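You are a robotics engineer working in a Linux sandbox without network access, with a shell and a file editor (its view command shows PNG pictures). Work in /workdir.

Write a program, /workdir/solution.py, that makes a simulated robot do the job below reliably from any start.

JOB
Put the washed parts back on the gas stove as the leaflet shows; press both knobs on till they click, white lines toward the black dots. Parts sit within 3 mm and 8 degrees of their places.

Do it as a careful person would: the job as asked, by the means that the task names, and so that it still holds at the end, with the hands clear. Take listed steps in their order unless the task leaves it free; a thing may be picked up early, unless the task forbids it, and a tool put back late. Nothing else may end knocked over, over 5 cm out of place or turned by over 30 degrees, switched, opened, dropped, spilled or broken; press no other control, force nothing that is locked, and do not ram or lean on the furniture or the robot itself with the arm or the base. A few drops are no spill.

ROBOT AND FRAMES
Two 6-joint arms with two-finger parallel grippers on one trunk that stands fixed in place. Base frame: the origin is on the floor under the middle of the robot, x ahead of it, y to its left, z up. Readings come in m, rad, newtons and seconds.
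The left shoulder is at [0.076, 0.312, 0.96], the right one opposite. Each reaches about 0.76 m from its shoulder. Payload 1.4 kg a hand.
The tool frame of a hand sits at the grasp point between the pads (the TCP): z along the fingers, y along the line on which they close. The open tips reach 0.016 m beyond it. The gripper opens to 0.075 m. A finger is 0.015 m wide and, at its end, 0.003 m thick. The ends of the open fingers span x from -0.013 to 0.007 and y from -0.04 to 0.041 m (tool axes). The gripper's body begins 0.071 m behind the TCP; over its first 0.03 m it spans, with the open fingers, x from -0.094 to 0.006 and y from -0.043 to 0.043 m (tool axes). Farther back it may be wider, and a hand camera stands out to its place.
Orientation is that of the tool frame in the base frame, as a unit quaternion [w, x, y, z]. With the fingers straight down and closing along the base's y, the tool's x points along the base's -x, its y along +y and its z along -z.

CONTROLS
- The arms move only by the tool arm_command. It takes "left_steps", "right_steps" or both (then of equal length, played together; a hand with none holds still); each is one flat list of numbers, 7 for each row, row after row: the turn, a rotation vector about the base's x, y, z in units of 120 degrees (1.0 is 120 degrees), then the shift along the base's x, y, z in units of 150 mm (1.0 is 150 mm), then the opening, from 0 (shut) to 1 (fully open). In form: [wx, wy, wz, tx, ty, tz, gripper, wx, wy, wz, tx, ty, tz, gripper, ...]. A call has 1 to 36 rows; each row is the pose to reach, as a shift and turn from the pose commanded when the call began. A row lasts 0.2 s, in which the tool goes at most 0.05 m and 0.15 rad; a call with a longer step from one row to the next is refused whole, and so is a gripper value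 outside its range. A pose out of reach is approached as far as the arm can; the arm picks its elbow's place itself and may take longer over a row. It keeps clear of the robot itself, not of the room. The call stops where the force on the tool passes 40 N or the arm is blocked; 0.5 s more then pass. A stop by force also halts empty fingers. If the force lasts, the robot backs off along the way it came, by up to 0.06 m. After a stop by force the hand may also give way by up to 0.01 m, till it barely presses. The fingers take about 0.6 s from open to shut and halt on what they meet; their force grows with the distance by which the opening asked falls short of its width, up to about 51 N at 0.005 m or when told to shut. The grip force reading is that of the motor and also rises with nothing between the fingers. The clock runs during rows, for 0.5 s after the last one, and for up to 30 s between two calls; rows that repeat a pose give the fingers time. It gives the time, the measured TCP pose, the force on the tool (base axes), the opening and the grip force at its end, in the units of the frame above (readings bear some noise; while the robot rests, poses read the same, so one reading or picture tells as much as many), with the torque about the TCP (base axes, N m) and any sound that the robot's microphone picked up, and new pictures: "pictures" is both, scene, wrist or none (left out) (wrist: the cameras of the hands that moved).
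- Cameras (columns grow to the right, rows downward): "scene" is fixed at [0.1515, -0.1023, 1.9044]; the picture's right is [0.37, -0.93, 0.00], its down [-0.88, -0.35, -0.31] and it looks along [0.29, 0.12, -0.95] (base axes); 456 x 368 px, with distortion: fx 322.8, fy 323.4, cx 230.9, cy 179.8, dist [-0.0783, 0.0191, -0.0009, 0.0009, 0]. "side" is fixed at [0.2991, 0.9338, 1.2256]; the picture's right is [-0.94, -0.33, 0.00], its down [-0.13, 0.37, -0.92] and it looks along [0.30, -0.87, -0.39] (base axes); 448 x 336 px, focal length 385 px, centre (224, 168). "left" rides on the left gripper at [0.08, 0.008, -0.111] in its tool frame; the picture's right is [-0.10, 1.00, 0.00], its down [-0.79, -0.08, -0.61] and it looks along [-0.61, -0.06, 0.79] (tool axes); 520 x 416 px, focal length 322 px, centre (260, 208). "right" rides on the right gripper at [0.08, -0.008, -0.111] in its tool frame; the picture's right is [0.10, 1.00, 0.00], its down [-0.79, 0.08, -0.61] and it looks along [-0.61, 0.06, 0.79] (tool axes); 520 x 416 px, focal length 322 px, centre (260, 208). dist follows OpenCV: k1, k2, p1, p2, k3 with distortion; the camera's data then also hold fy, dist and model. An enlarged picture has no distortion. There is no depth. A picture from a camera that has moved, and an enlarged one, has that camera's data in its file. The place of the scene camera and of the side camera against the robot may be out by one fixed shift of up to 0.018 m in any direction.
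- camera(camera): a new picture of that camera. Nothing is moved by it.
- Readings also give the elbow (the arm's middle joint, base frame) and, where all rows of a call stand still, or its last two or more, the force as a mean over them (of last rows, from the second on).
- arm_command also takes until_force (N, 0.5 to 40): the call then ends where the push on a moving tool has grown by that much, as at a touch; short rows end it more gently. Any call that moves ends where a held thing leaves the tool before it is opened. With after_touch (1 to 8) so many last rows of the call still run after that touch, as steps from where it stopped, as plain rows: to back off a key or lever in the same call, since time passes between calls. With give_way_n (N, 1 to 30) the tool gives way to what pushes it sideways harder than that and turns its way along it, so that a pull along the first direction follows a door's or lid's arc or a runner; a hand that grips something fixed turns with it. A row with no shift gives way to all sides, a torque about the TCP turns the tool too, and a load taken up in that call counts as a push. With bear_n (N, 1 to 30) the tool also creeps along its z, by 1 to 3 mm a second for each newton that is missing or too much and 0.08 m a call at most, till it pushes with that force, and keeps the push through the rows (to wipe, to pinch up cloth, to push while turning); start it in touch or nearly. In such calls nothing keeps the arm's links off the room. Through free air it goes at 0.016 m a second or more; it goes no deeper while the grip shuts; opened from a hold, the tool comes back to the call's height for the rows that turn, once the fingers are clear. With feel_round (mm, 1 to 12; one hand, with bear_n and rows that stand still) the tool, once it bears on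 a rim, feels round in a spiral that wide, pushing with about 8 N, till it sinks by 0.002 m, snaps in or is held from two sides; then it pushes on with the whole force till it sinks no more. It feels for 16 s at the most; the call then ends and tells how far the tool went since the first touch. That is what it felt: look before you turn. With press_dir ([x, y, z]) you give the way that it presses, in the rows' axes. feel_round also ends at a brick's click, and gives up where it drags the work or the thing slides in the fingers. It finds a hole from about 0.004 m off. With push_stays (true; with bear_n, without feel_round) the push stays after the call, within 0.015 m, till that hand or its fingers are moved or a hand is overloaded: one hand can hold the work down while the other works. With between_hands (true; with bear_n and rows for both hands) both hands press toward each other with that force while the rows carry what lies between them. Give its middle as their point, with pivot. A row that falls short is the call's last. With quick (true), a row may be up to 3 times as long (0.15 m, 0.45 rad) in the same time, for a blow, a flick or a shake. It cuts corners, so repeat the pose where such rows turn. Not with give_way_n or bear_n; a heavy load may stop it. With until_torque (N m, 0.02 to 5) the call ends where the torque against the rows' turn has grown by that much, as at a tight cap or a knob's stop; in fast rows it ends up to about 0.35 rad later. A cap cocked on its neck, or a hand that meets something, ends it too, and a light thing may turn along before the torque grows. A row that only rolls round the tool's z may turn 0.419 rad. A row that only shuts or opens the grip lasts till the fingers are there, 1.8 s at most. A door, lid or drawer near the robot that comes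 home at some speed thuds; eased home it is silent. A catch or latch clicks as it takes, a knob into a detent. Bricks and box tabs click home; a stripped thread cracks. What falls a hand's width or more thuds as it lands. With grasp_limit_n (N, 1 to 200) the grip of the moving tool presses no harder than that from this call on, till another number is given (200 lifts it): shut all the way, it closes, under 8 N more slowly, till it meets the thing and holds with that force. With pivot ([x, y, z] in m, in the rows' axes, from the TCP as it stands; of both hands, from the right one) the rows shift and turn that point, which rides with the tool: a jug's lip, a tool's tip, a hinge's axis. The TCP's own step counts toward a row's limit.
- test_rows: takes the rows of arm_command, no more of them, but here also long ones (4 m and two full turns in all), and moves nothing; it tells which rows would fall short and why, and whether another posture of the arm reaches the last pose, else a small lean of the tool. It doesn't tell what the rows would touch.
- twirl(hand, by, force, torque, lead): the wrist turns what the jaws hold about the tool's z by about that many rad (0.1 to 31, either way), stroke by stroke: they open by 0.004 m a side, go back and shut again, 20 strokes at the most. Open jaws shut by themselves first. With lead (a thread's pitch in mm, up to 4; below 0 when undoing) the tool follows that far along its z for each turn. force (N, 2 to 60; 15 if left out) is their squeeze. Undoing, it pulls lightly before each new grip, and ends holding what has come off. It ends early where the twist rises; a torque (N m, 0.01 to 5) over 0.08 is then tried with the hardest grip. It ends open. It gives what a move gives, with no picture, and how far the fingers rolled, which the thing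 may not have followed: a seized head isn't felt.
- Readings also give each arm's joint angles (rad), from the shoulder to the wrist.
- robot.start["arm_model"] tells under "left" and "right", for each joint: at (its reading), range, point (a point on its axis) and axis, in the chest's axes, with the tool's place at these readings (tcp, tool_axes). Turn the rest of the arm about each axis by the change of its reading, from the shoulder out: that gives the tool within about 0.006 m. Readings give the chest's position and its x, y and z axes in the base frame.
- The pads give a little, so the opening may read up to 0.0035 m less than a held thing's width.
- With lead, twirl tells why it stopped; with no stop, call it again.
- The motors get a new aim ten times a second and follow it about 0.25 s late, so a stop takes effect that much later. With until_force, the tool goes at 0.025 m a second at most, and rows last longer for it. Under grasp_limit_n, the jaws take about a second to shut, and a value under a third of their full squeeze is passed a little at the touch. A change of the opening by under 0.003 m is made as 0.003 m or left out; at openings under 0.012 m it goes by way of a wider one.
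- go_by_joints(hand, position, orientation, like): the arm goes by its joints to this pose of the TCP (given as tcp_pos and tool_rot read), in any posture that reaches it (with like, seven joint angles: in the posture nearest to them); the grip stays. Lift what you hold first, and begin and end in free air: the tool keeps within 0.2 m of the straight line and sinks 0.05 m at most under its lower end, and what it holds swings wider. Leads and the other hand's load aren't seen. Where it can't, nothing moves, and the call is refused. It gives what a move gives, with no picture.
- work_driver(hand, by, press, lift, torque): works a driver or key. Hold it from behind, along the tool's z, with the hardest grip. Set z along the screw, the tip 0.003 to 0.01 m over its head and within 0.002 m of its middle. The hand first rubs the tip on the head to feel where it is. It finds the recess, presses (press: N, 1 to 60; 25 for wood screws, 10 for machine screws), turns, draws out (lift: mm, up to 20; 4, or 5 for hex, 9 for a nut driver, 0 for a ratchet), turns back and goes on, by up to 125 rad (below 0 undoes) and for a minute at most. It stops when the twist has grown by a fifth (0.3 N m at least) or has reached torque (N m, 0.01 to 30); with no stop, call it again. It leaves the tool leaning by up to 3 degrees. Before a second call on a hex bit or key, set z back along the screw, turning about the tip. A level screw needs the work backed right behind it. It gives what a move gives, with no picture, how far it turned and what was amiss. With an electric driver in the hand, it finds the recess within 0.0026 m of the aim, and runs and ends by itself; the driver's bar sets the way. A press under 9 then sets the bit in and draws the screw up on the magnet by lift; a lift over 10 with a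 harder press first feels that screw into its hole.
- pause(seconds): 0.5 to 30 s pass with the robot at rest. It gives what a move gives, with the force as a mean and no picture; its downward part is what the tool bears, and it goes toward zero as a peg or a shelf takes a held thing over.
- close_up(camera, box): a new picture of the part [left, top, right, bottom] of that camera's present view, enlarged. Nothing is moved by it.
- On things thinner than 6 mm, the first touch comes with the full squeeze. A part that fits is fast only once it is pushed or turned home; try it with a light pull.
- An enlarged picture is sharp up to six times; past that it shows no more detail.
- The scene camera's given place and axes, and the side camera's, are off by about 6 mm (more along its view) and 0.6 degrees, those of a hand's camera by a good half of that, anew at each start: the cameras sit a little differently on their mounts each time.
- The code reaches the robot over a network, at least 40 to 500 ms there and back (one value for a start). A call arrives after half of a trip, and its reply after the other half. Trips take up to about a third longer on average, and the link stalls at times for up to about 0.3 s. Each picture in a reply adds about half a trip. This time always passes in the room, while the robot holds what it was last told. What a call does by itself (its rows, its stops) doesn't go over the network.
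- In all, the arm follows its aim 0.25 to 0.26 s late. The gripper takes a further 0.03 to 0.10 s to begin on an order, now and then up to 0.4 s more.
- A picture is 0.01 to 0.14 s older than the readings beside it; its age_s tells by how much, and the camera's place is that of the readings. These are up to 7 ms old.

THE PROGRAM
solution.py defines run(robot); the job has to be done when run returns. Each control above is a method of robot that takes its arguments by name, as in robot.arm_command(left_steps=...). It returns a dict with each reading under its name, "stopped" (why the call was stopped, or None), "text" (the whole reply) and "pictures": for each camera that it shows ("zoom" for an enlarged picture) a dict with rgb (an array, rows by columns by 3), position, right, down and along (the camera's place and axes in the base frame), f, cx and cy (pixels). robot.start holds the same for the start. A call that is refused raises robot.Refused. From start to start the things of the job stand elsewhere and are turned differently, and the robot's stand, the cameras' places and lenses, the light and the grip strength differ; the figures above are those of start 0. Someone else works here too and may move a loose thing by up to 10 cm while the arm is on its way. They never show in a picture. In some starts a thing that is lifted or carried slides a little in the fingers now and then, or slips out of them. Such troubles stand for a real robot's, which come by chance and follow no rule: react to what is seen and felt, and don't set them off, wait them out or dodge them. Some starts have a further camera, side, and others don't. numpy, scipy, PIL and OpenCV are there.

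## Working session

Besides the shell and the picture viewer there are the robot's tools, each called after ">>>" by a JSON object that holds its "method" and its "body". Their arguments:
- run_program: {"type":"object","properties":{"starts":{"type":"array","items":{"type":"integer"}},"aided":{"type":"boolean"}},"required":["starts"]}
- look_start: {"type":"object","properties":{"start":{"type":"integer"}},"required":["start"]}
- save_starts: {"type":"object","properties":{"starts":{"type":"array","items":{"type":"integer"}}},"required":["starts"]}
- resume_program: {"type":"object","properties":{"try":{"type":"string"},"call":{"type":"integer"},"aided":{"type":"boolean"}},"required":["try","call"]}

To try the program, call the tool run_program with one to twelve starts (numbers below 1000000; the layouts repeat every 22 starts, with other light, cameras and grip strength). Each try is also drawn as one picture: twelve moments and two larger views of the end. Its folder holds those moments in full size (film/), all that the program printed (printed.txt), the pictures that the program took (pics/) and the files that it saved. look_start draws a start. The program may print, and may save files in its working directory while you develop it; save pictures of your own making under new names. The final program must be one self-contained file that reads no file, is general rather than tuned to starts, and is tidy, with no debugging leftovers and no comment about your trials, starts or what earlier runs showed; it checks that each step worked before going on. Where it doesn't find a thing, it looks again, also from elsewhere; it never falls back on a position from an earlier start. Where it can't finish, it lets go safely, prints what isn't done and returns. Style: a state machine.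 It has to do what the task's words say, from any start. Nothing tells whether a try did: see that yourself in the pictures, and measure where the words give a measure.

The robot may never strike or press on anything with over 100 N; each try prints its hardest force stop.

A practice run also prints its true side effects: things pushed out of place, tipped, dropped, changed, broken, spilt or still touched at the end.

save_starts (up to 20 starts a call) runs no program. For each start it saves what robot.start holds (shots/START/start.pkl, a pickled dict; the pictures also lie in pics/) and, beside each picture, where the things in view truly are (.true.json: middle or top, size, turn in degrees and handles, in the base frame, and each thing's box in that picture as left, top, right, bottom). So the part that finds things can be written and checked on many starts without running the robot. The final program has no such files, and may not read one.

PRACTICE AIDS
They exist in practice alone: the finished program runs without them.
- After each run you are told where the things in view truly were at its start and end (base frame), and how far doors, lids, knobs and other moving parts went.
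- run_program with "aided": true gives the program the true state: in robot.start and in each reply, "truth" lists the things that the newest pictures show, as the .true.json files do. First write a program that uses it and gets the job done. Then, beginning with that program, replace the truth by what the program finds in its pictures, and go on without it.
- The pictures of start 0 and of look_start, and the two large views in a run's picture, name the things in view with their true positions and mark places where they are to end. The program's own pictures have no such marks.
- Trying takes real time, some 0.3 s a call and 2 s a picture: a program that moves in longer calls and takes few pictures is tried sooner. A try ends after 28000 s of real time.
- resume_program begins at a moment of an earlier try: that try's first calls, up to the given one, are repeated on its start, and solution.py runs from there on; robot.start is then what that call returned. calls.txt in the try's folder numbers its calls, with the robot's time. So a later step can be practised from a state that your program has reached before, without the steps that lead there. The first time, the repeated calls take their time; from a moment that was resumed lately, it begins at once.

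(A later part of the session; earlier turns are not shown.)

```bash
cd /workdir; cat tools/dev.py tools/kin.py tools/errmodel.py tools/exp_base.py tools/truth.py; cat /tmp/stove.py /tmp/parts.py /tmp/sup.py /tmp/f3.py
```

```text
import sys,os,glob,pickle,json,time
sys.path.insert(0,'/workdir/tools')
for _f in sorted(glob.glob('/workdir/src/*.py')): exec(compile(open(_f).read(),_f,'exec'))
from lib import load
from mont import mont
np.set_printoptions(precision=4,suppress=True,linewidth=200)
def draw(view,items,scale=1.0,gain=1.0,crop=None):
    im=cv2.resize(np.clip(255*(view.rgb[:,:,::-1]/255.)**(1/gain),0,255).astype(np.uint8),None,fx=scale,fy=scale,interpolation=cv2.INTER_CUBIC)
    allp=[]
    for k,(shape,T) in enumerate(items):
        P,t=view.visible_edges(shape,T)
        if len(P)==0: continue
        px,n=view.trace(T,P,t); allp.append(px)
        for p in px: cv2.circle(im,tuple(np.round(((p+0.5)*scale-0.5)*8).astype(int)),7,[(0,255,0),(255,0,255),(255,255,0),(0,128,255)][k%4],-1,cv2.LINE_AA,3)
    if crop and allp:
        px=allp[0]*scale; c=(px.min(0)+px.max(0))/2; h=max((px.max(0)-px.min(0)).max()*0.65,20)
        M=np.array([[crop/2/h,0,crop/2-c[0]*crop/2/h],[0,crop/2/h,crop/2-c[1]*crop/2/h]])
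        im=cv2.warpAffine(im,M,(crop,crop))
    return im
def bundle(build,par,free,obs,sig=None,iters=6,window=1.0,verbose=True):
    """obs: list of [views,T]; refine the shape's parameters and all poses"""
    par=dict(par); sig=spread(20,20,10,10) if sig is None else sig
    for it in range(iters):
        shape=build(**par); H=np.zeros((len(free),)*2); g=np.zeros(len(free)); sc=[]
        alts=[build(**(par|{k:par[k]+1e-4})) for k in free]
        for o in obs:
            f=refine(shape,o[1],o[0],sig,window=window*MM,rounds=5); o[1]=T=f.pose; sc.append(f.score)
            A=np.zeros((6+len(free),)*2); b=np.zeros(6+len(free))
            for view in o[0]:
                eye=apply(inverse(T),view.eye)
                def raw(s):
                    h=s.hides; s.hides=lambda p,e,margin=0: np.zeros(len(p),bool); r=s.edges(eye); s.hides=h; return r
                P,t=raw(shape); keep=~shape.hides(P,eye,-0.12*MM); W=apply(T,P); keep&=view.inside(view.project(W))&((W-view.eye)@view.camera[:3,2]>0.03)
                for scr,pl,m in view.screens: keep&=~scr.hides(apply(inverse(pl),W),apply(inverse(pl),view.eye),m)
                if keep.sum()<8: continue
                px,n=view.trace(T,P[keep],t[keep]); s=view.scale(W[keep].mean(0))
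                off,fa=view.nearest_edges(px,n,max(2.0,window*MM*s*(1 if it<iters-2 else 0.5)))
                J=[]
                for k in range(6):
                    e=np.zeros(6); e[k]=1e-6; J.append(np.sum((view.project(apply(nudged(T,e),P[keep]))-px)*n,1)/1e-6)
                for a in alts:
                    Q=raw(a)[0]
                    J.append(np.sum((view.project(apply(T,Q[keep]))-px)*n,1)/1e-4 if len(Q)==len(P) else 0*off)
                J=np.array(J).T; A+=J.T@(fa[:,None]*J); b+=J.T@(fa*off)
            A[:6,:6]+=np.diag(sig**-2.0); K=A[6:,:6]@np.linalg.inv(A[:6,:6])
            H+=A[6:,6:]-K@A[:6,6:]; g+=b[6:]-K@b[:6]
        C=np.linalg.inv(H+np.eye(len(free))*0.3); d=C@g
        for k,x in zip(free,d): par[k]+=x
    if verbose: print('scores',np.round(sc,2)); print(', '.join(f'{k}={par[k]:.2f}±{s:.2f}' for k,s in zip(free,np.sqrt(np.diag(C)))))
    return par
import numpy as np
from scipy.spatial.transform import Rotation as Rot
def tool_rot(heading,tilt,roll=0.0):
    "fingers lean by tilt toward heading"
    return Rot.from_euler('z',heading).as_matrix()@Rot.from_euler('y',-tilt).as_matrix()@Rot.from_euler('x',roll).as_matrix()@np.diag([-1.,1,-1])
def ik(hand,p,R):
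    s=1 if hand=='left' else -1
    w=p-0.044*R[:,0]-0.1663*R[:,2]-np.array([0.06,0.3*s,0.96])
    az=np.arctan2(w[1],w[0]); 
    Rl=Rot.from_euler('z',-az).as_matrix()@R
    z=Rl[:,2]
    side=np.arcsin(np.clip(z[1],-1,1)); pitch=np.arctan2(z[0],-z[2])
    r=np.hypot(w[0],w[1])-0.02-0.074*np.sin(pitch); h=w[2]+0.074*np.cos(pitch)
    d=np.hypot(r,h); L1,L2=0.264,np.hypot(.245,.06)
    if d>L1+L2: return None,d
    a=np.arccos(np.clip((L1**2+d*d-L2**2)/(2*L1*d),-1,1)); b=np.arccos(np.clip((L1**2+L2**2-d*d)/(2*L1*L2),-1,1))
    q2=np.pi/2-np.arctan2(h,r)-a
    q4=np.pi-b+np.arctan2(.06,.245)
    q5=np.pi/2-(q2+q4-np.pi/2)-pitch
    R0=Rot.from_euler('y',-pitch).as_matrix()@Rot.from_euler('x',side).as_matrix()@np.diag([-1.,1,-1])
    M=R0.T@Rl; roll=np.arctan2(M[1,0],M[0,0])
    return np.array([-s*az,q2,0,q4,q5,np.pi/2+s*side,-s*roll]),d
if __name__=='__main__':
    print(ik('left',np.array([0.2542, 0.4711, 1.0152]),Rot.from_quat([-0.004,1,0.004,0]).as_matrix()))
    print(ik('right',np.array([0.2682, -0.4548, 0.9917]),Rot.from_quat([0.003,1,-0.006,-0.001]).as_matrix()))
    def mint(hand,p,hd,dm=0.508):
        for t in range(0,80):
            q,d=ik(hand,np.array(p),tool_rot(np.radians(hd),np.radians(t)))
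            if q is not None and d<dm and abs(q[6])<2.03 and abs(q[4])<1.52: return t
        return 99
    hs=list(range(-165,181,15))
    print(' '*34,' '.join(f'{h:4d}' for h in hs))
    for name,hand,p in [('burner y0=0','left',(0.615,0.093,0.83)),('burner y0=-.05','left',(0.615,0.043,0.83)),('burner y0=-.1','left',(0.615,-0.007,0.83)),('same, +5cm','left',(0.615,-0.007,0.88)),('burner y0=0','right',(0.615,-0.093,0.83)),('cross y0=0','right',(0.615,0.093,0.83)),('cross','left',(0.615,-0.143,0.83)),('knob','left',(0.495,-0.007,0.83)),('knob','left',(0.495,0.093,0.83)),('supp near bar','left',(0.545,-0.007,0.83)),('supp left bar','left',(0.615,0.062,0.83)),('body','left',(0.55,0.38,0.77)),('body','left',(0.59,0.46,0.77)),('body','left',(0.43,0.43,0.77)),('cap','right',(0.654,-0.357,0.76)),('knob','right',(0.696,-0.334,0.76)),('crown','right',(0.593,-0.58,0.75)),('crown','left',(0.42,0.03,0.75)),('supp','right',(0.67,-0.48,0.77))]:
        print(f'{name:15s}{hand:6s}{p[0]:.2f} {p[1]:6.2f}',' '.join(f'{mint(hand,p,h):4d}' for h in hs))
exec(open('/workdir/tools/dev.py').read())
out=pickle.load(open('/tmp/err.pkl','rb'))
from kin import ik
def axes(hand,q):
    s=1 if hand=='left' else -1
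    P=np.array([[0.06,0.3*s,0.92],[.08,.3*s,.96],[.08,.3*s,1.224],[.325,.3*s,1.284],[.325,.3*s,1.21],[.325,.3*s,1.17]])
    A=np.array([[0,0,-s],[0,1,0],[0,1,0],[0,1,0],[s,0,0],[0,0,s]],float)
    dq=np.delete(q,2)-[0,0,np.pi/2,np.pi/2,np.pi/2,0]
    T=np.eye(4); res=[]
    for p,a,d in zip(P,A,dq):
        res.append((apply(T,p),T[:3,:3]@a)); R=turn(a*d); T=T@pose(p-R@p,R)
    return res
def cols(o,kinds):
    p=o['T'][:3,3]; R=o['T'][:3,:3]; c=[]; sg=[]
    ax=axes(o['hand'],o['q'])
    J=[np.r_[np.cross(a,p-pt)*1000,a/DEG] for pt,a in ax]
    if 'j' in kinds: c+=[j*DEG for j in J]; sg+=[3]*6
    if 'b' in kinds: c+=[np.eye(6)[k] for k in range(3)]; sg+=[20]*3
    if 'B' in kinds: c+=[np.r_[np.cross(a,p-ax[0][0])*1000*DEG,a] for a in np.eye(3)[:2]]; sg+=[2]*2
    if 't' in kinds: c+=[np.r_[R[:,k],0,0,0] for k in range(3)]; sg+=[10]*3
    if 'r' in kinds: c+=[np.r_[0,0,0,R[:,k]] for k in range(3)]; sg+=[3]*3
    if 'g' in kinds:
        for k in (1,2,3,4):
            lever=np.cross(p+R@[-0.044,0,-0.11]-ax[k][0],[0,0,-1])@ax[k][1]; c.append(J[k]*DEG*lever/0.4); sg.append(1)
    return np.array(c).T,np.array(sg,float)
for kinds in ('b','btr','j','jb','jt','jtr','jbt','jbtr','jbBtr','jbBtrg'):
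    res=[];ps=[]
    for st in (0,8,12,2):
        for hand in ('left','right'):
            O=[o for o in out if o['st']==st and o['hand']==hand]
            if len(O)<6: continue
            Y=np.array([difference(o['C']@o['T'],o['T'])/spread(1,1,1,1) for o in O]); M=np.array([cols(o,kinds)[0] for o in O]); sg=cols(O[0],kinds)[1]
            W=np.tile([1,1,1,4,4,4.],(len(O),1))/0.5; w=W.copy()
            for it in range(6):
                A=(M*w[...,None]).reshape(-1,len(sg)); x=np.linalg.solve(A.T@A+np.diag(sg**-2),A.T@(Y*w).ravel()); r=Y-M@x
                w=W/np.sqrt(1+(np.linalg.norm(r*W,axis=1,keepdims=True)/6)**2)
            res.append(r); ps.append(x)
    res=np.vstack(res); print(kinds,np.median(abs(res),0).round(2)*1.48,np.percentile(abs(res),90,axis=0).round(2))
    if kinds in ('jbt','jtr','jbBtrg'): print(np.array(ps).round(1))
import numpy as np, pickle
from scipy.spatial.transform import Rotation as Rot
np.set_printoptions(precision=4,suppress=True,linewidth=200)
def tool_rot(heading,tilt,roll=0.0):
    return Rot.from_euler('z',heading,degrees=True).as_matrix()@Rot.from_euler('y',-tilt,degrees=True).as_matrix()@Rot.from_euler('x',roll,degrees=True).as_matrix()@np.diag([-1.,1,-1])
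def q2R(q): return Rot.from_quat([q[1],q[2],q[3],q[0]]).as_matrix()
def ik(hand,p,R):
    s=1 if hand=='left' else -1
    w=p-0.044*R[:,0]-0.1663*R[:,2]-np.array([0.06,0.3*s,0.96])
    az=np.arctan2(w[1],w[0]); 
    Rl=Rot.from_euler('z',-az).as_matrix()@R
    z=Rl[:,2]
    side=np.arcsin(np.clip(z[1],-1,1)); pitch=np.arctan2(z[0],-z[2])
    r=np.hypot(w[0],w[1])-0.02-0.074*np.sin(pitch); h=w[2]+0.074*np.cos(pitch)
    d=np.hypot(r,h); L1,L2=0.264,np.hypot(.245,.06)
    if d>L1+L2: return None,d
    a=np.arccos(np.clip((L1**2+d*d-L2**2)/(2*L1*d),-1,1)); b=np.arccos(np.clip((L1**2+L2**2-d*d)/(2*L1*L2),-1,1))
    q2=np.pi/2-np.arctan2(h,r)-a
    q4=np.pi-b+np.arctan2(.06,.245)
    q5=np.pi/2-(q2+q4-np.pi/2)-pitch
    R0=Rot.from_euler('y',-pitch).as_matrix()@Rot.from_euler('x',side).as_matrix()@np.diag([-1.,1,-1])
    M=R0.T@Rl; roll=np.arctan2(M[1,0],M[0,0])
    return np.array([-s*az,q2,0,q4,q5,np.pi/2+s*side,-s*roll]),d
def ok(hand,p,R):
    q,d=ik(hand,np.array(p,float),R)
    return q is not None and 0.2<d<0.51 and abs(q[6])<2.03 and abs(q[4])<1.52 and q[1]<2.0
LOG=[]
class Arm:
    def __init__(s,robot,hand):
        s.robot=robot; s.hand=hand; s.read(robot.start); s.cp=s.p.copy(); s.cR=s.R.copy(); s.g=1.0
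    def read(s,r):
        s.r=r; s.p=np.array(r[s.hand+'_tcp_pos']); s.R=q2R(r[s.hand+'_tool_rot']); s.F=np.array(r[s.hand+'_contact_force']); s.w=r[s.hand+'_grip_width']
    def go(s,p=None,R=None,g=None,hold=1,step=0.03,n=None,say=True,**kw):
        p=s.cp if p is None else np.array(p,float); R=s.cR if R is None else R
        if g is not None: s.g=g
        if not ok(s.hand,p,R): print('UNREACHABLE',s.hand,p); return None
        d=p-s.cp; w=Rot.from_matrix(R@s.cR.T).as_rotvec()
        n=n or int(max(1,np.ceil(np.linalg.norm(d)/step),np.ceil(np.linalg.norm(w)/0.12)))
        rows=[]
        for k in list(range(1,n+1))+[n]*hold: rows+=list(w*k/n/np.radians(120))+list(d*k/n/0.15)+[s.g]
        r=s.robot.arm_command(**{s.hand+'_steps':[float(x) for x in rows]},**kw)
        s.cp=p.copy(); s.cR=R; s.read(r)
        if r['stopped'] or np.linalg.norm(s.p-s.cp)>0.012: print('resync',s.p-s.cp,r['stopped']); s.cp=s.p.copy(); s.cR=s.R
        LOG.append({k:v for k,v in r.items() if k!='pictures'}|dict(cp=s.cp,cR=s.cR,hand=s.hand,n=len(LOG)))
        if say: print(s.hand,'t',r['t'],'cmd',s.cp,'err',((s.p-s.cp)*1000).round(1),'rot',np.degrees(Rot.from_matrix(s.R@s.cR.T).as_rotvec()).round(1),'F',s.F,'w',s.w,r['stopped'] or '')
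        return r
def zoom(robot,cam,pic,X,size):
    R=np.stack([pic['right'],pic['down'],pic['along']],1); c=(np.array(X)-pic['position'])@R
    u=pic['f']*c[0]/c[2]+pic['cx']; v=pic['f']*c[1]/c[2]+pic['cy']; h=pic['f']*size/2/c[2]
    H,W=pic['rgb'].shape[:2]; hw=h*W/H
    u=np.clip(u,hw,W-hw); v=np.clip(v,h,H-h)
    return robot.close_up(camera=cam,box=[float(u-hw),float(v-h),float(u+hw),float(v+h)])
def dump(): pickle.dump(LOG,open('log.pkl','wb'))
CAM={'left':np.array([0.08,0.008,-0.111]),'right':np.array([0.08,-0.008,-0.111])}
def look(A,X,heading,tilt,dist,size=None,up=0.3,**kw):
    R=tool_rot(heading,tilt); s=1 if A.hand=='left' else -1
    d=np.array([-0.61,-0.06*s,0.79])-up*np.array([-0.79,-0.08*s,-0.61]); d/=np.linalg.norm(d)
    p=np.array(X)-R@(d*dist+CAM[A.hand])
    r=A.go(p,R,pictures='wrist',hold=2,**kw)
    if r is None: return
    if size: zoom(A.robot,A.hand,r['pictures'][A.hand],X,size)
    return r

def tiles(robot,k=3.0):
    pic=robot.start['pictures']['scene']; H,W=pic['rgb'].shape[:2]
    R=np.stack([pic['right'],pic['down'],pic['along']],1)
    G=np.array([[x,y,0.76] for x in np.arange(0.36,0.84,0.04) for y in np.arange(-0.68,0.57,0.04)])
    c=(G-pic['position'])@R; uv=c[:,:2]/c[:,2:]*pic['f']+[pic['cx'],pic['cy']]
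    uv=uv[(uv[:,0]>0)&(uv[:,0]<W)&(uv[:,1]>0)&(uv[:,1]<H)]
    k=1000/pic['f']*c[:,2].mean()/1.2
    hw,hh=W/k/2,H/k/2; n=0
    C=np.array([[u,v] for u in np.linspace(hw,W-hw,40) for v in np.linspace(hh,H-hh,32)])
    cov=(abs(C[:,None,0]-uv[None,:,0])<hw-4)&(abs(C[:,None,1]-uv[None,:,1])<hh-4)
    left=cov.any(0); wt=1/np.maximum(cov.sum(0),1)
    while left.any():
        i=np.argmax(cov[:,left]@wt[left]**2); left&=~cov[i]; n+=1
        robot.close_up(camera='scene',box=[float(x) for x in (C[i,0]-hw,C[i,1]-hh,C[i,0]+hw,C[i,1]+hh)])
    print('tiles',n,k)
def park(L,Rr):
    L.go([0.2,0.48,1.0],tool_rot(30,0),say=False); Rr.go([0.2,-0.48,1.0],tool_rot(-30,0),say=False)
    L.go([0.1,0.52,1.0],tool_rot(70,0),say=False); Rr.go([0.1,-0.52,1.0],tool_rot(-70,0),say=False)
import json,glob,sys,pickle
def things(s):
    out=[]
    for c in ['scene','side','left','right']:
        try: T=json.load(open(f'shots/{s}/pics/000_{c}.true.json'))['things']
        except Exception: continue
        for t in T:
            if not any(t['name']==o['name'] and t['centre']==o['centre'] for o in out): out.append(t)
    return out
if __name__=='__main__':
    import collections
    D=collections.defaultdict(list)
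    for s in range(24):
        for t in things(s):
            n=t['name']
            if n in('pan support','gas knob'): n+=' L' if t['centre'][1]>0 else ' R'
            D[n].append((s,t))
    for n,l in D.items():
        print(n, l[0][1]['size'])
        print('  '+' | '.join(f"{s}: {t['centre'][0]:.3f} {t['centre'][1]:.3f} {t['foot_top_z'][0]:.3f}-{t['foot_top_z'][1]:.3f} y{t['yaw']:.0f} t{t['tilt']}" for s,t in l))
exec(open('/workdir/tools/dev.py').read())
def stove(b=93,h=69,hr=5.7,br=13.3,tr=57,tz=0.0,dx=-95,dr=4.5,kx=-120,kr=12,kz=1.0,x0=-145,x1=105,w=190,p0=-41,p1=-33,pr=2.5,ph=22,sr=3,sh=15,r1x=-113,r1y=27,r2x=-135,r2y=27,r1=3.7,r2=2.7):
    s=Shape(3)
    s.outline([(x0,-w,0),(x1,-w,0),(x1,w,0),(x0,w,0)],6)
    for y,p in ((b,p0),(-b,p1)):
        for i,j in itertools.product((-1,1),repeat=2): s.ring(hr,0,(i*h,y+j*h))
        s.ring(br,tz,(0,y)); s.ring(tr,tz,(0,y),5); s.ring(dr,0,(dx,y)); s.ring(kr,kz,(kx,y))
        s.ring(r1,0,(r1x,y+r1y)); s.ring(r2,0,(r2x,y+r2y))
        s.cylinder(pr,0,ph,(p,y),'top',2); s.cylinder(sr,kz,sh,(kx,y),'top',2)
    return s
if __name__=='__main__':
    S=stove(); ims=[]
    for f in ['008_start12/pics/009_zoom','008_start8/pics/009_zoom']+[x[5:] for x in sorted(glob.glob('runs/008_start0/pics/*left.png'))[1:5]]:
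        v=View(load('runs/'+f)); T=pose((0.615,-0.1 if 'start12' in f else -0.05,0.805))
        t0=time.time()
        best=[]
        for roll in (-4,0,4):
            R=turn(v.camera[:3,2]*roll*DEG); T1=pose(v.eye-R@v.eye,R)@T
            best+=[(s,swung(T1,v,d)) for s,d in best_shifts(S,T1,v,0.04,0.004,2)]
        best.sort(key=lambda b:-b[0])
        fit=max((refine(S,b[1],[v],spread(20,20,5,5),window=8*MM,rounds=12) for b in best[:3]),key=lambda f:f.score)
        print(f,round(best[0][0],2),round(fit.score,2),fit.count,difference(fit.pose,T)/spread(1,1,1,1),time.time()-t0)
        ims.append(draw(v,[(S,fit.pose)],1.2))
    mont(ims,3)
exec(open('/workdir/tools/dev.py').read())
import inspect
def defaults(f): return {k:v.default for k,v in inspect.signature(f).parameters.items()}
def body(R=33,sr=11.5,sl=18,dt=9,cr=12.3,top=21,ch=1.2,br=8.5,tw=8,tt=4,t0=0,te=17,hx=9,hr=4):
    s=Shape(1.5)
    s.cylinder(sr,-sl,0,rims='bottom'); s.cylinder(R,0,dt); s.cylinder(cr,dt,top-ch); s.ring(cr-ch,top); s.ring(br,top); s.bore(br,dt,top-ch)
    s.box((-R-te,-R+1.2),(-tw,tw),(t0,tt)); s.ring(hr,tt,(-R-hx,0))
    return s
def crown(R=29,br=13.2,h=16):
    s=Shape(1.5); s.cylinder(R,0,h); s.bore(br,0,h); s.ring(br,h); s.ring(br,0); return s
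def cap(R=30,t=7,sr=12,sl=6):
    s=Shape(1.5); s.cylinder(R,0,t); s.cylinder(sr,-sl,0,rims='bottom'); return s
def knob(R=18,t=8,fl=17,fw=5,h=24,l0=2,l1=16.5,lw=2):
    s=Shape(1.2); s.cylinder(R,0,t); s.box((-fl,fl),(-fw,fw),(t,h)); s.outline([(l0,-lw,h),(l1,-lw,h),(l1,lw,h),(l0,lw,h)]); return s
def support(h=68,bw=4,z0=14,z1=22,fr=4.5,f0=-6,top=52,pw=3,pz=44,pi=30,r0=62,r1=72):
    s=Shape(4)
    for q in range(4):
        s.box((h-bw,h+bw),(-h-bw,h+bw),(z0,z1),q,'y')
        s.box((r0,r1),(-pw,pw),(z1,top),q,'z'); s.box((pi,r1),(-pw,pw),(pz,top),q)
        s.cylinder(fr,f0,z0,about_z(q*np.pi/2)[:2,:2]@[h,h],'bottom',2)
    return s
def init(S,f,Ts,reach=0.045,win=3):
    v=View(load('runs/'+f+'_zoom')); best=[]
    for T in Ts:
        for k in (0.95,1,1.05):
            T1=pose(v.eye+(T[:3,3]-v.eye)*k,T[:3,:3])
            best+=[(s,swung(T1,v,d)) for s,d in best_shifts(S,T1,v,reach,0.0012*win/3,1)]
    best.sort(key=lambda b:-b[0])
    fit=max((refine(S,b[1],[v],spread(20,20,5,5),window=win*MM,rounds=12) for b in best[:4]),key=lambda f:f.score)
    return [[v],fit.pose]
def yaws(p,y,d=(-5,0,5)): return [pose(p,about_z((y+k)*DEG)) for k in d]
A='007_start0/pics/'; B='009_start0/pics/'
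jobs=[(body,{},[A+'002',A+'004',A+'007'],yaws((0.5249,0.434,0.758),46),['sr','dt','cr','top','ch','br','tw','tt','te','hx','hr']),
(body,dict(R=25),[B+'007',B+'010',B+'012'],yaws((0.552,-0.33,0.77),90),['sr','dt','cr','top','ch','br','tw','tt','te','hx','hr']),
(crown,{},[B+'002',B+'004'],yaws((0.43,-0.464,0.752),0,[0]),['br','h']),
(crown,dict(R=21),[A+'024',A+'027',A+'029'],yaws((0.408,0.148,0.74),0,[0]),['br','h']),
(cap,{},[A+'009',A+'012',A+'014'],yaws((0.453,0.25,0.758),0,[0]),['t']),
(cap,dict(R=22),[B+'015',B+'017'],yaws((0.543,-0.462,0.758),0,[0]),['t']),
(knob,{},[B+'019',B+'022'],yaws((0.538,-0.529,0.74),0,range(0,360,10)),['t','fl','fw','h','l0','l1','lw']),
(support,{},[B+'026',B+'028'],yaws((0.721,-0.421,0.752),-72),[]),
(support,{},[B+'047'],yaws((0.727,0.363,0.752),138),[])]
ims=[]; sup=[]
for build,kw,files,Ts,free in jobs:
    par=defaults(build)|kw; S=build(**par)
    obs=[init(S,f,Ts,win=6 if build is support else 3) for f in files]
    if build is support:
        sup+=obs
        if len(sup)<3: continue
        obs=sup; free=[k for k in par if k!='h']; par=bundle(build,par,free,obs,window=4,iters=8,verbose=False)
    print(build.__name__,kw); par=bundle(build,par,free,obs,window=2,iters=8); S=build(**par)
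    print('   yaw',[round(yaw_of(o[1])/DEG) for o in obs])
    ims+=[draw(o[0][0],[(S,o[1])],1,1.6,crop=380) for o in obs[-2:]]
mont(ims,4)
exec(open('/tmp/parts.py').read().split("jobs=")[0])
par=dict(h=68,bw=4,z0=16,z1=24,fr=4.5,f0=0,top=58,pw=2.5,pz=48,pi=32,r0=62,r1=72)
S=support(**par)
def tl(p,y): return [pose(p,turn(np.array([a,b,0])*DEG)@about_z((y+k)*DEG)) for k in (-4,0,4) for a in (-5,0,5) for b in (-4,0,4,8)]
obs=[init(S,B+'026',tl((0.721,-0.421,0.746),-72),win=5),init(S,B+'028',tl((0.721,-0.421,0.746),-72),win=5),init(S,B+'047',tl((0.727,0.363,0.746),138),win=5),init(S,'003_start0/pics/008',tl((0.727,0.363,0.746),138),win=5),
 init(S,'008_start8/pics/008',tl((0.714,0.309,0.746),20),win=5),init(S,'008_start12/pics/011',tl((0.624,0.316,0.746),7),win=5)]
par=bundle(support,par,['z0','pz','pi','r0','top'],obs,window=4,iters=6)
par=bundle(support,par,[k for k in par if k not in('h','z1')],obs,window=2,iters=8)
S=support(**par)
mont([draw(o[0][0],[(S,o[1])],1.2,1.5) for o in obs[:4]],2)
exec(open('/tmp/f2.py').read().split("if __name__")[0])
from scipy.optimize import least_squares
LOG=pickle.load(open('runs/009_start0/log.pkl','rb'))
LOG=[l for l in LOG if l['hand']=='left' and abs(l['cp'][2]-0.86)<1e-6]
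print([l['left_grip_width'] for l in LOG], [l['text'].split('left_grip_width')[1][:10] for l in LOG])
vz=[toolview(f'runs/009_start0/pics/{n}_zoom',[l],'left') for n,l in zip(('039','041','043'),LOG[1:])]
vf=[toolview(f'runs/009_start0/pics/{n}_left',[l],'left') for n,l in zip(('037','040','042'),LOG[1:])]
# one finger: corners  (x, thickness offset, z)
K0=np.array([[-6.1,0,15.5],[-57.5,2.5,-40],[7.6,0.2,16],[7.6,2.5,16],[7,3.9,10],[7,7.2,-10.9],[6.5,25,-56.]])
SEG=[(0,1,30),(0,2,6),(2,3,4),(3,4,6),(4,5,16),(5,6,24)]
def pts(K,w):
    P=[];Tn=[];I=[]
    for g in (-1,1):
        Q=K*[1,g,1]+[0,g*w/2,0]
        for n,(a,b,c) in enumerate(SEG):
            s=(np.arange(c)[:,None]+.5)/c; P.append(Q[a]+s*(Q[b]-Q[a])); Tn.append(np.tile((Q[b]-Q[a])/length(Q[b]-Q[a]),(c,1))); I+=[n]*c
    return np.vstack(P)*MM,np.vstack(Tn),np.array(I)
T0=pose(np.array([-3,-3,2.3])*MM,turn([0,-1.3*DEG,.4*DEG]))
def un(x): return K0+x[:21].reshape(7,3),nudged(T0,x[21:27]*spread(1,1,1,1)),(75,37.5,x[27])
x=np.zeros(28)
for it in range(8):
    K,T,W=un(x); M=[]
    for v,wi in zip(vz+vf,(0,1,2,0,1,2)):
        P,t,I=pts(K,W[wi]); px,n=v.trace(T,P,t); off,fa=v.nearest_edges(px,n,max(2,(2.0 if it<4 else .6)*MM*v.scale(np.zeros(3))))
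        fa=fa*v.inside(px)*(px[:,1]<(400 if v in vz else 315))*((I>1)|(wi<2))
        M.append((v,wi,px+off[:,None]*n,n,np.sqrt(fa)))
    def res(x):
        K,T,W=un(x); r=[np.sum((v.project(apply(T,pts(K,W[wi])[0]))-q)*n,1)*f/0.3 for v,wi,q,n,f in M]
        sg=np.r_[np.array([[5,.02,1],[8,1,2],[5,.3,.5],[5,1,.5],[3,1,2],[3,2,5],[3,4,2]]).ravel(),[5,5,5,.5,.5,.5],0.5]
        return np.r_[np.concatenate(r),x/sg]
    x=least_squares(res,x,loss='soft_l1').x
K,T,W=un(x); print(K.round(2),W,difference(T,np.eye(4))/spread(1,1,1,1),np.std(res(x))*.3)
def shape(K,w=75):
    s=Shape(); P,t,I=pts(K,w); s._add(P/MM,t); return s
for rep in range(2):
    S=shape(K); D=[]
    for i in range(40):
        s=pickle.load(open(f'shots/{i}/start.pkl','rb'))
        for hand in ('left','right'):
            f=start(S,View(s['pictures'][hand],inverse(tcp(s,hand)))); D.append(np.r_[difference(f.pose,np.eye(4))/spread(1,1,1,1),f.score])
    D=np.array(D); G=D[D[:,6]>0.45]; m=G.mean(0); print(len(G),m,G.std(0))
    K=K@turn([0,m[4]*DEG,0]).T+[m[0],0,m[2]]
print(K.round(2).tolist())
```

View /workdir/start0/pics/000_scene.png

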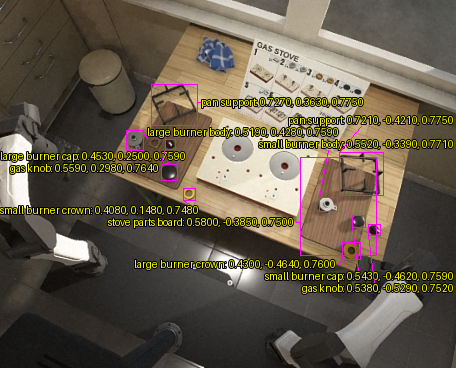

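```bash
cd /workdir; python tools/truth.py; ls runs/009_start0/pics | tr '\n' ' '; ls runs/008_start0/pics | tr '\n' ' '; cat /tmp/f2.py
```

```text
large burner body [0.066, 0.083, 0.039]
  0: 0.519 0.428 0.740-0.779 y-44 t0 | 1: 0.552 0.381 0.752-0.791 y0 t0 | 2: 0.547 0.239 0.752-0.791 y0 t0 | 3: 0.548 0.284 0.752-0.791 y-1 t0 | 4: 0.520 0.355 0.740-0.779 y-98 t0 | 5: 0.481 0.254 0.752-0.791 y-60 t0 | 6: 0.568 0.481 0.740-0.779 y166 t0 | 7: 0.516 0.391 0.752-0.791 y174 t0 | 8: 0.547 0.417 0.740-0.779 y-74 t0 | 9: 0.592 0.362 0.740-0.779 y5 t0 | 10: 0.552 0.282 0.752-0.791 y0 t0 | 11: 0.495 0.390 0.740-0.779 y-141 t0 | 12: 0.458 0.373 0.716-0.804 y-88 t46 | 13: 0.554 0.456 0.740-0.779 y110 t0 | 14: 0.432 0.433 0.716-0.804 y148 t46 | 15: 0.554 0.372 0.740-0.779 y-167 t0 | 16: 0.551 0.340 0.752-0.791 y2 t0 | 17: 0.532 0.425 0.740-0.779 y100 t0 | 18: 0.575 0.407 0.740-0.779 y167 t0 | 19: 0.460 0.346 0.740-0.779 y-178 t0 | 20: 0.552 0.281 0.752-0.791 y0 t0 | 21: 0.425 0.335 0.740-0.779 y-77 t0 | 22: 0.519 0.428 0.740-0.779 y-44 t0 | 23: 0.552 0.381 0.752-0.791 y0 t0
large burner crown [0.058, 0.058, 0.016]
  0: 0.430 -0.464 0.752-0.768 y14 t0 | 1: 0.432 -0.251 0.752-0.768 y-126 t0 | 2: 0.400 -0.489 0.740-0.772 y-179 t17 | 3: 0.429 -0.482 0.752-0.768 y-138 t0 | 4: 0.410 -0.326 0.736-0.776 y-93 t17 | 5: 0.399 -0.337 0.737-0.775 y152 t18 | 6: 0.526 -0.417 0.752-0.768 y-109 t0 | 7: 0.402 -0.307 0.736-0.776 y-129 t18 | 8: 0.436 -0.347 0.752-0.768 y106 t0 | 9: 0.529 -0.592 0.740-0.756 y13 t0 | 10: 0.430 -0.381 0.752-0.768 y179 t0 | 11: 0.593 -0.580 0.740-0.756 y140 t0 | 12: 0.401 -0.161 0.740-0.756 y52 t0 | 13: 0.400 -0.179 0.740-0.756 y149 t0 | 14: 0.559 -0.471 0.752-0.768 y91 t0 | 15: 0.409 -0.298 0.740-0.756 y177 t0 | 16: 0.480 -0.300 0.752-0.768 y177 t0 | 17: 0.405 -0.367 0.739-0.774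 y176 t19 | 18: 0.465 -0.380 0.752-0.768 y-90 t0 | 19: 0.441 -0.624 0.740-0.756 y81 t0 | 20: 0.525 -0.491 0.752-0.768 y169 t0 | 21: 0.409 -0.437 0.752-0.768 y133 t0 | 22: 0.430 -0.464 0.752-0.768 y14 t0 | 23: 0.432 -0.251 0.752-0.768 y-126 t0
large burner cap [0.06, 0.06, 0.014]
  0: 0.453 0.250 0.752-0.766 y-91 t0 | 1: 0.465 0.285 0.752-0.766 y-90 t0 | 2: 0.461 0.143 0.752-0.766 y-90 t0 | 3: 0.454 0.159 0.752-0.766 y-90 t0 | 4: 0.458 0.189 0.752-0.766 y112 t0 | 5: 0.463 0.153 0.752-0.766 y83 t0 | 6: 0.465 0.285 0.752-0.766 y-90 t0 | 7: 0.451 0.277 0.752-0.766 y-141 t0 | 8: 0.463 0.299 0.752-0.766 y98 t0 | 9: 0.458 0.175 0.752-0.766 y-82 t0 | 10: 0.460 0.214 0.752-0.766 y123 t0 | 11: 0.464 0.191 0.752-0.766 y-90 t0 | 12: 0.462 0.190 0.752-0.766 y-92 t0 | 13: 0.461 0.278 0.752-0.766 y-91 t0 | 14: 0.465 0.235 0.752-0.766 y-90 t0 | 15: 0.516 0.151 0.752-0.766 y130 t0 | 16: 0.468 0.241 0.752-0.766 y-88 t0 | 17: 0.464 0.237 0.752-0.766 y-86 t0 | 18: 0.456 0.194 0.752-0.766 y-166 t0 | 19: 0.465 0.135 0.752-0.766 y-90 t0 | 20: 0.455 0.158 0.752-0.766 y-156 t0 | 21: 0.476 0.146 0.752-0.766 y-86 t0 | 22: 0.453 0.250 0.752-0.766 y-91 t0 | 23: 0.465 0.285 0.752-0.766 y-90 t0
pan support L [0.146, 0.146, 0.058]
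  0: 0.727 0.363 0.740-0.811 y138 t5 | 1: 0.695 0.372 0.740-0.811 y102 t5 | 2: 0.715 0.258 0.740-0.811 y-60 t5 | 3: 0.701 0.260 0.740-0.811 y109 t5 | 4: 0.714 0.266 0.740-0.811 y-46 t5 | 5: 0.710 0.257 0.740-0.811 y-24 t4 | 6: 0.693 0.314 0.740-0.811 y175 t5 | 7: 0.733 0.332 0.740-0.811 y-84 t5 | 8: 0.714 0.309 0.740-0.811 y20 t5 | 9: 0.687 0.220 0.740-0.811 y178 t5 | 10: 0.740 0.249 0.740-0.811 y152 t5 | 11: 0.726 0.305 0.740-0.811 y146 t5 | 12: 0.624 0.316 0.740-0.812 y7 t5 | 13: 0.722 0.350 0.740-0.811 y-41 t5 | 14: 0.663 0.285 0.752-0.810 y-90 t0 | 15: 0.726 0.284 0.740-0.811 y43 t5 | 16: 0.718 0.371 0.740-0.811 y147 t5 | 17: 0.658 0.300 0.752-0.810 y-86 t0 | 18: 0.725 0.294 0.740-0.811 y-30 t4 | 19: 0.691 0.148 0.740-0.811 y0 t5 | 20: 0.698 0.259 0.740-0.811 y-70 t5 | 21: 0.669 0.210 0.752-0.810 y-86 t0 | 22: 0.727 0.363 0.740-0.811 y138 t5 | 23: 0.695 0.372 0.740-0.811 y102 t5
small burner body [0.05, 0.067, 0.039]
  0: 0.552 -0.339 0.752-0.791 y0 t0 | 1: 0.548 -0.291 0.752-0.791 y0 t0 | 2: 0.552 -0.439 0.752-0.791 y0 t0 | 3: 0.552 -0.389 0.752-0.791 y0 t0 | 4: 0.552 -0.388 0.752-0.791 y0 t0 | 5: 0.544 -0.391 0.752-0.791 y-5 t0 | 6: 0.533 -0.287 0.752-0.791 y0 t0 | 7: 0.552 -0.338 0.752-0.791 y0 t0 | 8: 0.552 -0.338 0.752-0.791 y0 t0 | 9: 0.552 -0.388 0.752-0.791 y0 t0 | 10: 0.552 -0.388 0.752-0.791 y0 t0 | 11: 0.552 -0.389 0.752-0.791 y0 t0 | 12: 0.552 -0.388 0.752-0.791 y0 t0 | 13: 0.562 -0.326 0.752-0.791 y4 t0 | 14: 0.552 -0.339 0.752-0.791 y0 t0 | 15: 0.552 -0.388 0.752-0.791 y0 t0 | 16: 0.552 -0.339 0.752-0.791 y0 t0 | 17: 0.552 -0.338 0.752-0.791 y0 t0 | 18: 0.552 -0.388 0.752-0.791 y0 t0 | 19: 0.536 -0.509 0.752-0.791 y4 t0 | 20: 0.552 -0.388 0.752-0.791 y0 t0 | 21: 0.550 -0.504 0.752-0.791 y-120 t0 | 22: 0.552 -0.339 0.752-0.791 y0 t0 | 23: 0.548 -0.291 0.752-0.791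 y0 t0
small burner crown [0.042, 0.042, 0.016]
  0: 0.408 0.148 0.740-0.756 y69 t0 | 1: 0.476 0.481 0.740-0.756 y140 t0 | 2: 0.414 0.296 0.738-0.775 y30 t28 | 3: 0.413 0.305 0.752-0.768 y-19 t0 | 4: 0.415 0.376 0.740-0.756 y0 t0 | 5: 0.380 0.273 0.740-0.756 y34 t0 | 6: 0.444 0.392 0.752-0.768 y-123 t0 | 7: 0.412 0.384 0.738-0.774 y-45 t26 | 8: 0.380 0.305 0.740-0.756 y-83 t0 | 9: 0.418 0.340 0.739-0.772 y17 t22 | 10: 0.404 0.103 0.740-0.756 y93 t0 | 11: 0.427 0.268 0.752-0.768 y155 t0 | 12: 0.419 0.032 0.740-0.756 y-3 t0 | 13: 0.435 0.439 0.737-0.778 y-116 t30 | 14: 0.601 0.426 0.740-0.756 y66 t0 | 15: 0.432 0.350 0.738-0.770 y-102 t19 | 16: 0.418 0.106 0.740-0.756 y-14 t0 | 17: 0.415 0.105 0.740-0.756 y-73 t0 | 18: 0.419 0.083 0.740-0.756 y4 t0 | 19: 0.574 0.330 0.740-0.756 y-44 t0 | 20: 0.419 0.294 0.752-0.768 y-58 t0 | 21: 0.629 0.330 0.740-0.769 y-177 t19 | 22: 0.408 0.148 0.740-0.756 y69 t0 | 23: 0.476 0.481 0.740-0.756 y140 t0
small burner cap [0.044, 0.044, 0.014]
  0: 0.543 -0.462 0.752-0.766 y-91 t0 | 1: 0.448 -0.460 0.736-0.763 y-147 t12 | 2: 0.407 -0.566 0.730-0.780 y-66 t40 | 3: 0.419 -0.256 0.740-0.754 y167 t0 | 4: 0.654 -0.357 0.752-0.766 y-141 t0 | 5: 0.397 -0.545 0.736-0.763 y115 t13 | 6: 0.432 -0.353 0.752-0.766 y143 t0 | 7: 0.402 -0.194 0.740-0.754 y-3 t0 | 8: 0.438 -0.485 0.752-0.766 y-45 t0 | 9: 0.424 -0.526 0.752-0.766 y-146 t0 | 10: 0.634 -0.350 0.752-0.766 y4 t0 | 11: 0.404 -0.454 0.734-0.772 y-4 t34 | 12: 0.450 -0.554 0.733-0.771 y172 t29 | 13: 0.490 -0.486 0.740-0.754 y-11 t0 | 14: 0.402 -0.448 0.735-0.764 y-125 t14 | 15: 0.507 -0.499 0.752-0.766 y158 t0 | 16: 0.399 -0.116 0.740-0.754 y-72 t0 | 17: 0.416 -0.211 0.740-0.754 y77 t0 | 18: 0.461 -0.516 0.752-0.766 y1 t0 | 19: 0.534 -0.637 0.740-0.754 y-99 t0 | 20: 0.439 -0.469 0.752-0.766 y-122 t0 |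 21: 0.415 -0.345 0.740-0.754 y-6 t0 | 22: 0.543 -0.462 0.752-0.766 y-91 t0 | 23: 0.448 -0.460 0.736-0.763 y-147 t12
pan support R [0.146, 0.146, 0.058]
  0: 0.721 -0.421 0.740-0.811 y-72 t4 | 1: 0.659 -0.338 0.752-0.810 y-90 t0 | 2: 0.726 -0.513 0.740-0.811 y119 t4 | 3: 0.663 -0.435 0.752-0.810 y-90 t0 | 4: 0.675 -0.499 0.740-0.811 y-176 t5 | 5: 0.739 -0.471 0.740-0.811 y-176 t5 | 6: 0.704 -0.377 0.740-0.811 y101 t4 | 7: 0.704 -0.461 0.740-0.811 y73 t4 | 8: 0.748 -0.427 0.740-0.811 y-21 t5 | 9: 0.735 -0.482 0.740-0.811 y140 t5 | 10: 0.675 -0.510 0.740-0.811 y-88 t5 | 11: 0.663 -0.435 0.752-0.810 y-90 t0 | 12: 0.703 -0.501 0.740-0.811 y-179 t4 | 13: 0.745 -0.380 0.740-0.811 y-41 t5 | 14: 0.747 -0.429 0.740-0.811 y-22 t5 | 15: 0.699 -0.532 0.740-0.811 y129 t5 | 16: 0.711 -0.412 0.740-0.811 y-170 t5 | 17: 0.700 -0.424 0.740-0.811 y-163 t5 | 18: 0.695 -0.471 0.740-0.811 y-117 t5 | 19: 0.682 -0.509 0.752-0.810 y-105 t0 | 20: 0.693 -0.468 0.740-0.811 y-155 t5 | 21: 0.701 -0.517 0.740-0.811 y61 t5 | 22: 0.721 -0.421 0.740-0.811 y-72 t4 | 23: 0.659 -0.338 0.752-0.810 y-90 t0
gas knob L [0.036, 0.036, 0.024]
  0: 0.559 0.298 0.752-0.776 y149 t0 | 1: 0.540 0.273 0.752-0.776 y-20 t0 | 2: 0.536 0.131 0.752-0.776 y-20 t0 | 3: 0.535 0.176 0.752-0.776 y-21 t0 | 4: 0.534 0.165 0.752-0.776 y-19 t0 | 5: 0.533 0.167 0.752-0.776 y-17 t0 | 6: 0.540 0.273 0.752-0.776 y-20 t0 | 7: 0.539 0.256 0.752-0.776 y124 t0 | 8: 0.532 0.285 0.752-0.776 y167 t0 | 9: 0.538 0.183 0.752-0.776 y132 t0 | 10: 0.540 0.173 0.752-0.776 y-20 t0 | 11: 0.539 0.179 0.752-0.776 y-20 t0 | 12: 0.536 0.175 0.752-0.776 y-22 t0 | 13: 0.532 0.291 0.752-0.776 y-56 t0 | 14: 0.553 0.255 0.752-0.776 y22 t0 | 15: 0.532 0.238 0.752-0.776 y90 t0 | 16: 0.541 0.257 0.752-0.776 y-141 t0 | 17: 0.540 0.230 0.752-0.776 y-16 t0 | 18: 0.553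 0.251 0.752-0.776 y-17 t0 | 19: 0.540 0.135 0.752-0.776 y109 t0 | 20: 0.540 0.190 0.752-0.776 y-70 t0 | 21: 0.563 0.159 0.752-0.776 y-56 t0 | 22: 0.559 0.298 0.752-0.776 y149 t0 | 23: 0.540 0.273 0.752-0.776 y-20 t0
gas knob R [0.036, 0.036, 0.024]
  0: 0.538 -0.529 0.740-0.764 y161 t0 | 1: 0.522 -0.452 0.737-0.782 y165 t34 | 2: 0.512 -0.601 0.737-0.782 y-20 t30 | 3: 0.486 -0.356 0.752-0.776 y-123 t0 | 4: 0.443 -0.407 0.752-0.776 y116 t0 | 5: 0.696 -0.334 0.739-0.780 y-7 t33 | 6: 0.426 -0.455 0.739-0.777 y-171 t23 | 7: 0.496 -0.531 0.740-0.764 y-33 t0 | 8: 0.535 -0.516 0.740-0.764 y-89 t0 | 9: 0.440 -0.414 0.752-0.776 y133 t0 | 10: 0.424 -0.551 0.736-0.782 y-50 t29 | 11: 0.420 -0.211 0.740-0.764 y106 t0 | 12: 0.415 -0.306 0.740-0.764 y-71 t0 | 13: 0.483 -0.406 0.752-0.776 y15 t0 | 14: 0.453 -0.524 0.740-0.764 y78 t0 | 15: 0.398 -0.494 0.737-0.779 y36 t22 | 16: 0.447 -0.382 0.752-0.776 y40 t0 | 17: 0.473 -0.436 0.752-0.776 y37 t0 | 18: 0.389 -0.415 0.740-0.764 y36 t0 | 19: 0.428 -0.510 0.752-0.776 y132 t0 | 20: 0.508 -0.583 0.740-0.764 y-21 t0 | 21: 0.468 -0.607 0.740-0.764 y57 t0 | 22: 0.538 -0.529 0.740-0.764 y161 t0 | 23: 0.522 -0.452 0.737-0.782 y165 t34
stove parts board [0.21, 0.33, 0.02]
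  0: 0.580 -0.385 0.740-0.760 y-90 t0 | 1: 0.576 -0.337 0.740-0.760 y-90 t0 | 2: 0.580 -0.485 0.740-0.760 y-90 t0 | 4: 0.580 -0.435 0.740-0.760 y-90 t0 | 5: 0.568 -0.439 0.740-0.760 y-95 t0 | 6: 0.561 -0.333 0.740-0.760 y-90 t0 | 7: 0.580 -0.385 0.740-0.760 y-90 t0 | 8: 0.580 -0.385 0.740-0.760 y-90 t0 | 9: 0.580 -0.435 0.740-0.760 y-90 t0 | 10: 0.580 -0.435 0.740-0.760 y-90 t0 | 11: 0.580 -0.435 0.740-0.760 y-90 t0 | 12: 0.580 -0.435 0.740-0.760 y-90 t0 | 13: 0.580 -0.335 0.740-0.760 y-90 t0 | 14: 0.580 -0.385 0.740-0.760 y-90 t0 | 16: 0.580 -0.385 0.740-0.760 y-90 t0 | 17: 0.580 -0.385 0.740-0.760 y-90 t0 | 19: 0.580 -0.485 0.740-0.760 y-90 t0 | 20: 0.580 -0.435 0.740-0.760 y-90 t0 | 21: 0.563 -0.483 0.740-0.760 y-94 t0 | 22: 0.580 -0.385 0.740-0.760 y-90 t0 | 23: 0.576 -0.337 0.740-0.760 y-90 t0
burner parts board [0.21, 0.33, 0.02]
  1: 0.580 0.335 0.740-0.760 y-90 t0 | 2: 0.576 0.193 0.740-0.760 y-90 t0 | 3: 0.576 0.237 0.740-0.760 y-91 t0 | 5: 0.570 0.231 0.740-0.760 y-87 t0 | 6: 0.580 0.335 0.740-0.760 y-90 t0 | 7: 0.580 0.285 0.740-0.760 y-90 t0 | 8: 0.568 0.280 0.740-0.760 y-94 t0 | 9: 0.565 0.240 0.740-0.760 y-82 t0 | 11: 0.579 0.241 0.740-0.760 y-90 t0 | 13: 0.577 0.325 0.740-0.760 y-91 t0 | 14: 0.580 0.285 0.740-0.760 y-90 t0 | 15: 0.577 0.233 0.740-0.760 y-88 t0 | 18: 0.574 0.256 0.740-0.760 y-93 t0 | 19: 0.580 0.185 0.740-0.760 y-90 t0 | 20: 0.580 0.235 0.740-0.760 y-90 t0 | 22: 0.569 0.298 0.740-0.760 y-91 t0 | 23: 0.580 0.335 0.740-0.760 y-90 t0
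gas stove [0.38, 0.278, 0.089]
  3: 0.600 -0.100 0.740-0.829 y-90 t0 | 5: 0.600 -0.100 0.740-0.829 y-90 t0 | 7: 0.600 -0.050 0.740-0.829 y-90 t0 | 15: 0.600 -0.100 0.740-0.829 y-90 t0 | 18: 0.600 -0.100 0.740-0.829 y-90 t0
000_left.json 000_left.png 000_right.json 000_right.png 000_scene.json 000_scene.png 000_side.json 000_side.png 001_right.json 001_right.png 002_zoom.json 002_zoom.png 003_right.json 003_right.png 004_zoom.json 004_zoom.png 006_right.json 006_right.png 007_zoom.json 007_zoom.png 008_right.json 008_right.png 010_zoom.json 010_zoom.png 011_right.json 011_right.png 012_zoom.json 012_zoom.png 013_right.json 013_right.png 015_zoom.json 015_zoom.png 016_right.json 016_right.png 017_zoom.json 017_zoom.png 018_right.json 018_right.png 019_zoom.json 019_zoom.png 021_right.json 021_right.png 022_zoom.json 022_zoom.png 025_right.json 025_right.png 026_zoom.json 026_zoom.png 027_right.json 027_right.png 028_zoom.json 028_zoom.png 031_left.json 031_left.png 032_zoom.json 032_zoom.png 033_left.json 033_left.png 035_zoom.json 035_zoom.png 037_left.json 037_left.png 039_zoom.json 039_zoom.png 040_left.json 040_left.png 041_zoom.json 041_zoom.png 042_left.json 042_left.png 043_zoom.json 043_zoom.png 046_left.json 046_left.png 047_zoom.json 047_zoom.png 000_left.json 000_left.png 000_right.json 000_right.png 000_scene.json 000_scene.png 000_side.json 000_side.png 006_scene.json 006_scene.png 007_zoom.json 007_zoom.png 008_zoom.json 008_zoom.png 009_zoom.json 009_zoom.png 010_zoom.json 010_zoom.png 011_zoom.json 011_zoom.png 012_zoom.json 012_zoom.png 013_zoom.json 013_zoom.png 014_zoom.json 014_zoom.png 016_left.json 016_left.png 016_scene.json 016_scene.png 017_left.json 017_left.png 018_left.json 018_left.png 019_left.json 019_left.png 021_left.json 021_left.png 022_left.json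 022_left.png 023_left.json 023_left.png 025_left.json 025_left.png 026_left.json 026_left.png 028_left.json 028_left.png 032_right.json 032_right.png 032_scene.json 032_scene.png 033_right.json 033_right.png 034_right.json 034_right.png 035_right.json 035_right.png 037_right.json 037_right.png 038_right.json 038_right.png 039_right.json 039_right.png 041_right.json 041_right.png 042_right.json 042_right.png 044_right.json 044_right.png exec(open('/workdir/tools/dev.py').read())
import inspect
def fingers(w=75,ax=-6,ay=0,bx=-45,by=1,cx=4.0,t0=2.5,dz=-10,dx=7,t1=6,ex=6,t2=22,ez=-60,fx=7,fz=10,tf=3):
    s=Shape(1.5)
    for g in (-1,1):
        P=lambda x,y,z:(x,g*(w/2+y),z)
        s.line(P(ax,ay,15.5),P(bx,by,-40)); s.line(P(fx,tf,fz),P(dx,t1,dz),1); s.line(P(dx,t1,dz),P(ex,t2,ez),2.5)
        s.line(P(cx,0.3,16),P(cx,t0-0.3,16),0.4); s.line(P(cx,0,16),P(ax,0,16),1.5); s.line(P(cx,t0,16),P(fx,tf,fz),1)
    return s
par={k:v.default for k,v in inspect.signature(fingers).parameters.items()}
def tcp(l,hand): q=l[hand+'_tool_rot']; return pose(l[hand+'_tcp_pos'],Rotation.from_quat(q[1:]+q[:1]).as_matrix())
def toolview(f,LOG,hand):
    p=load(f); sg=1 if hand=='left' else -1
    l=min((l for l in LOG if l['hand']==hand),key=lambda l:length(apply(tcp(l,hand),[0.08,0.008*sg,-0.111])-p['position']))
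    return View(p,inverse(tcp(l,hand)))
def start(S,v):
    b=[]
    for k in (0.96,1,1.04):
        T1=pose(v.eye*(1-k)); b+=[(s,pose(swung(T1,v,d)[:3,3])) for s,d in best_shifts(S,T1,v,0.008,0.0005)]
    return max((refine(S,T,[v],spread(5,5,.5,.5),prior=np.eye(4),window=1.5*MM) for s,T in b),key=lambda f:f.score)
if __name__=='__main__':
    obs=[]; S=fingers(**par)
    for st in (0,8,12,2):
        LOG=pickle.load(open(f'runs/008_start{st}/log.pkl','rb'))
        for hand in ('left','right'):
            fs=sorted(glob.glob(f'runs/008_start{st}/pics/*{hand}.png'))[1:3]
            vs=[toolview(f,LOG,hand) for f in fs]; obs.append([vs,start(S,vs[0]).pose])
    LOG=pickle.load(open('runs/009_start0/log.pkl','rb'))
    LOG=[l for l in LOG if l['hand']=='left' and abs(l['cp'][2]-0.86)<1e-6]
    vz=[toolview(f'runs/009_start0/pics/{n}_zoom',[l],'left') for n,l in zip(('039','041','043'),LOG[1:])]
    obs+=[[[vz[0]],start(S,vz[0]).pose]]*3
    par=bundle(fingers,par,['ax','bx','t0','dz','t1','t2','tf','cx','ex','by'],obs,sig=spread(5,5,.5,.5),window=1.5,iters=10)
    print(np.array([difference(o[1],np.eye(4))/spread(1,1,1,1) for o in obs[:9]]).round(1))
    ims=[draw(v,[(fingers(**par|dict(w=w)),obs[-1][1])],1.1,1.7) for v,w in zip(vz,(75,37.7,0))]
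    mont(ims,3)
    S=fingers(**par); D=[]
    for i in range(40):
        s=pickle.load(open(f'shots/{i}/start.pkl','rb'))
        for hand in ('left','right'):
            f=start(S,View(s['pictures'][hand],inverse(tcp(s,hand)))); D.append(np.r_[difference(f.pose,np.eye(4))/spread(1,1,1,1),f.score])
    D=np.array(D); G=D[D[:,6]>0.45]; print(len(G),G.mean(0),G.std(0),abs(G).max(0))
```

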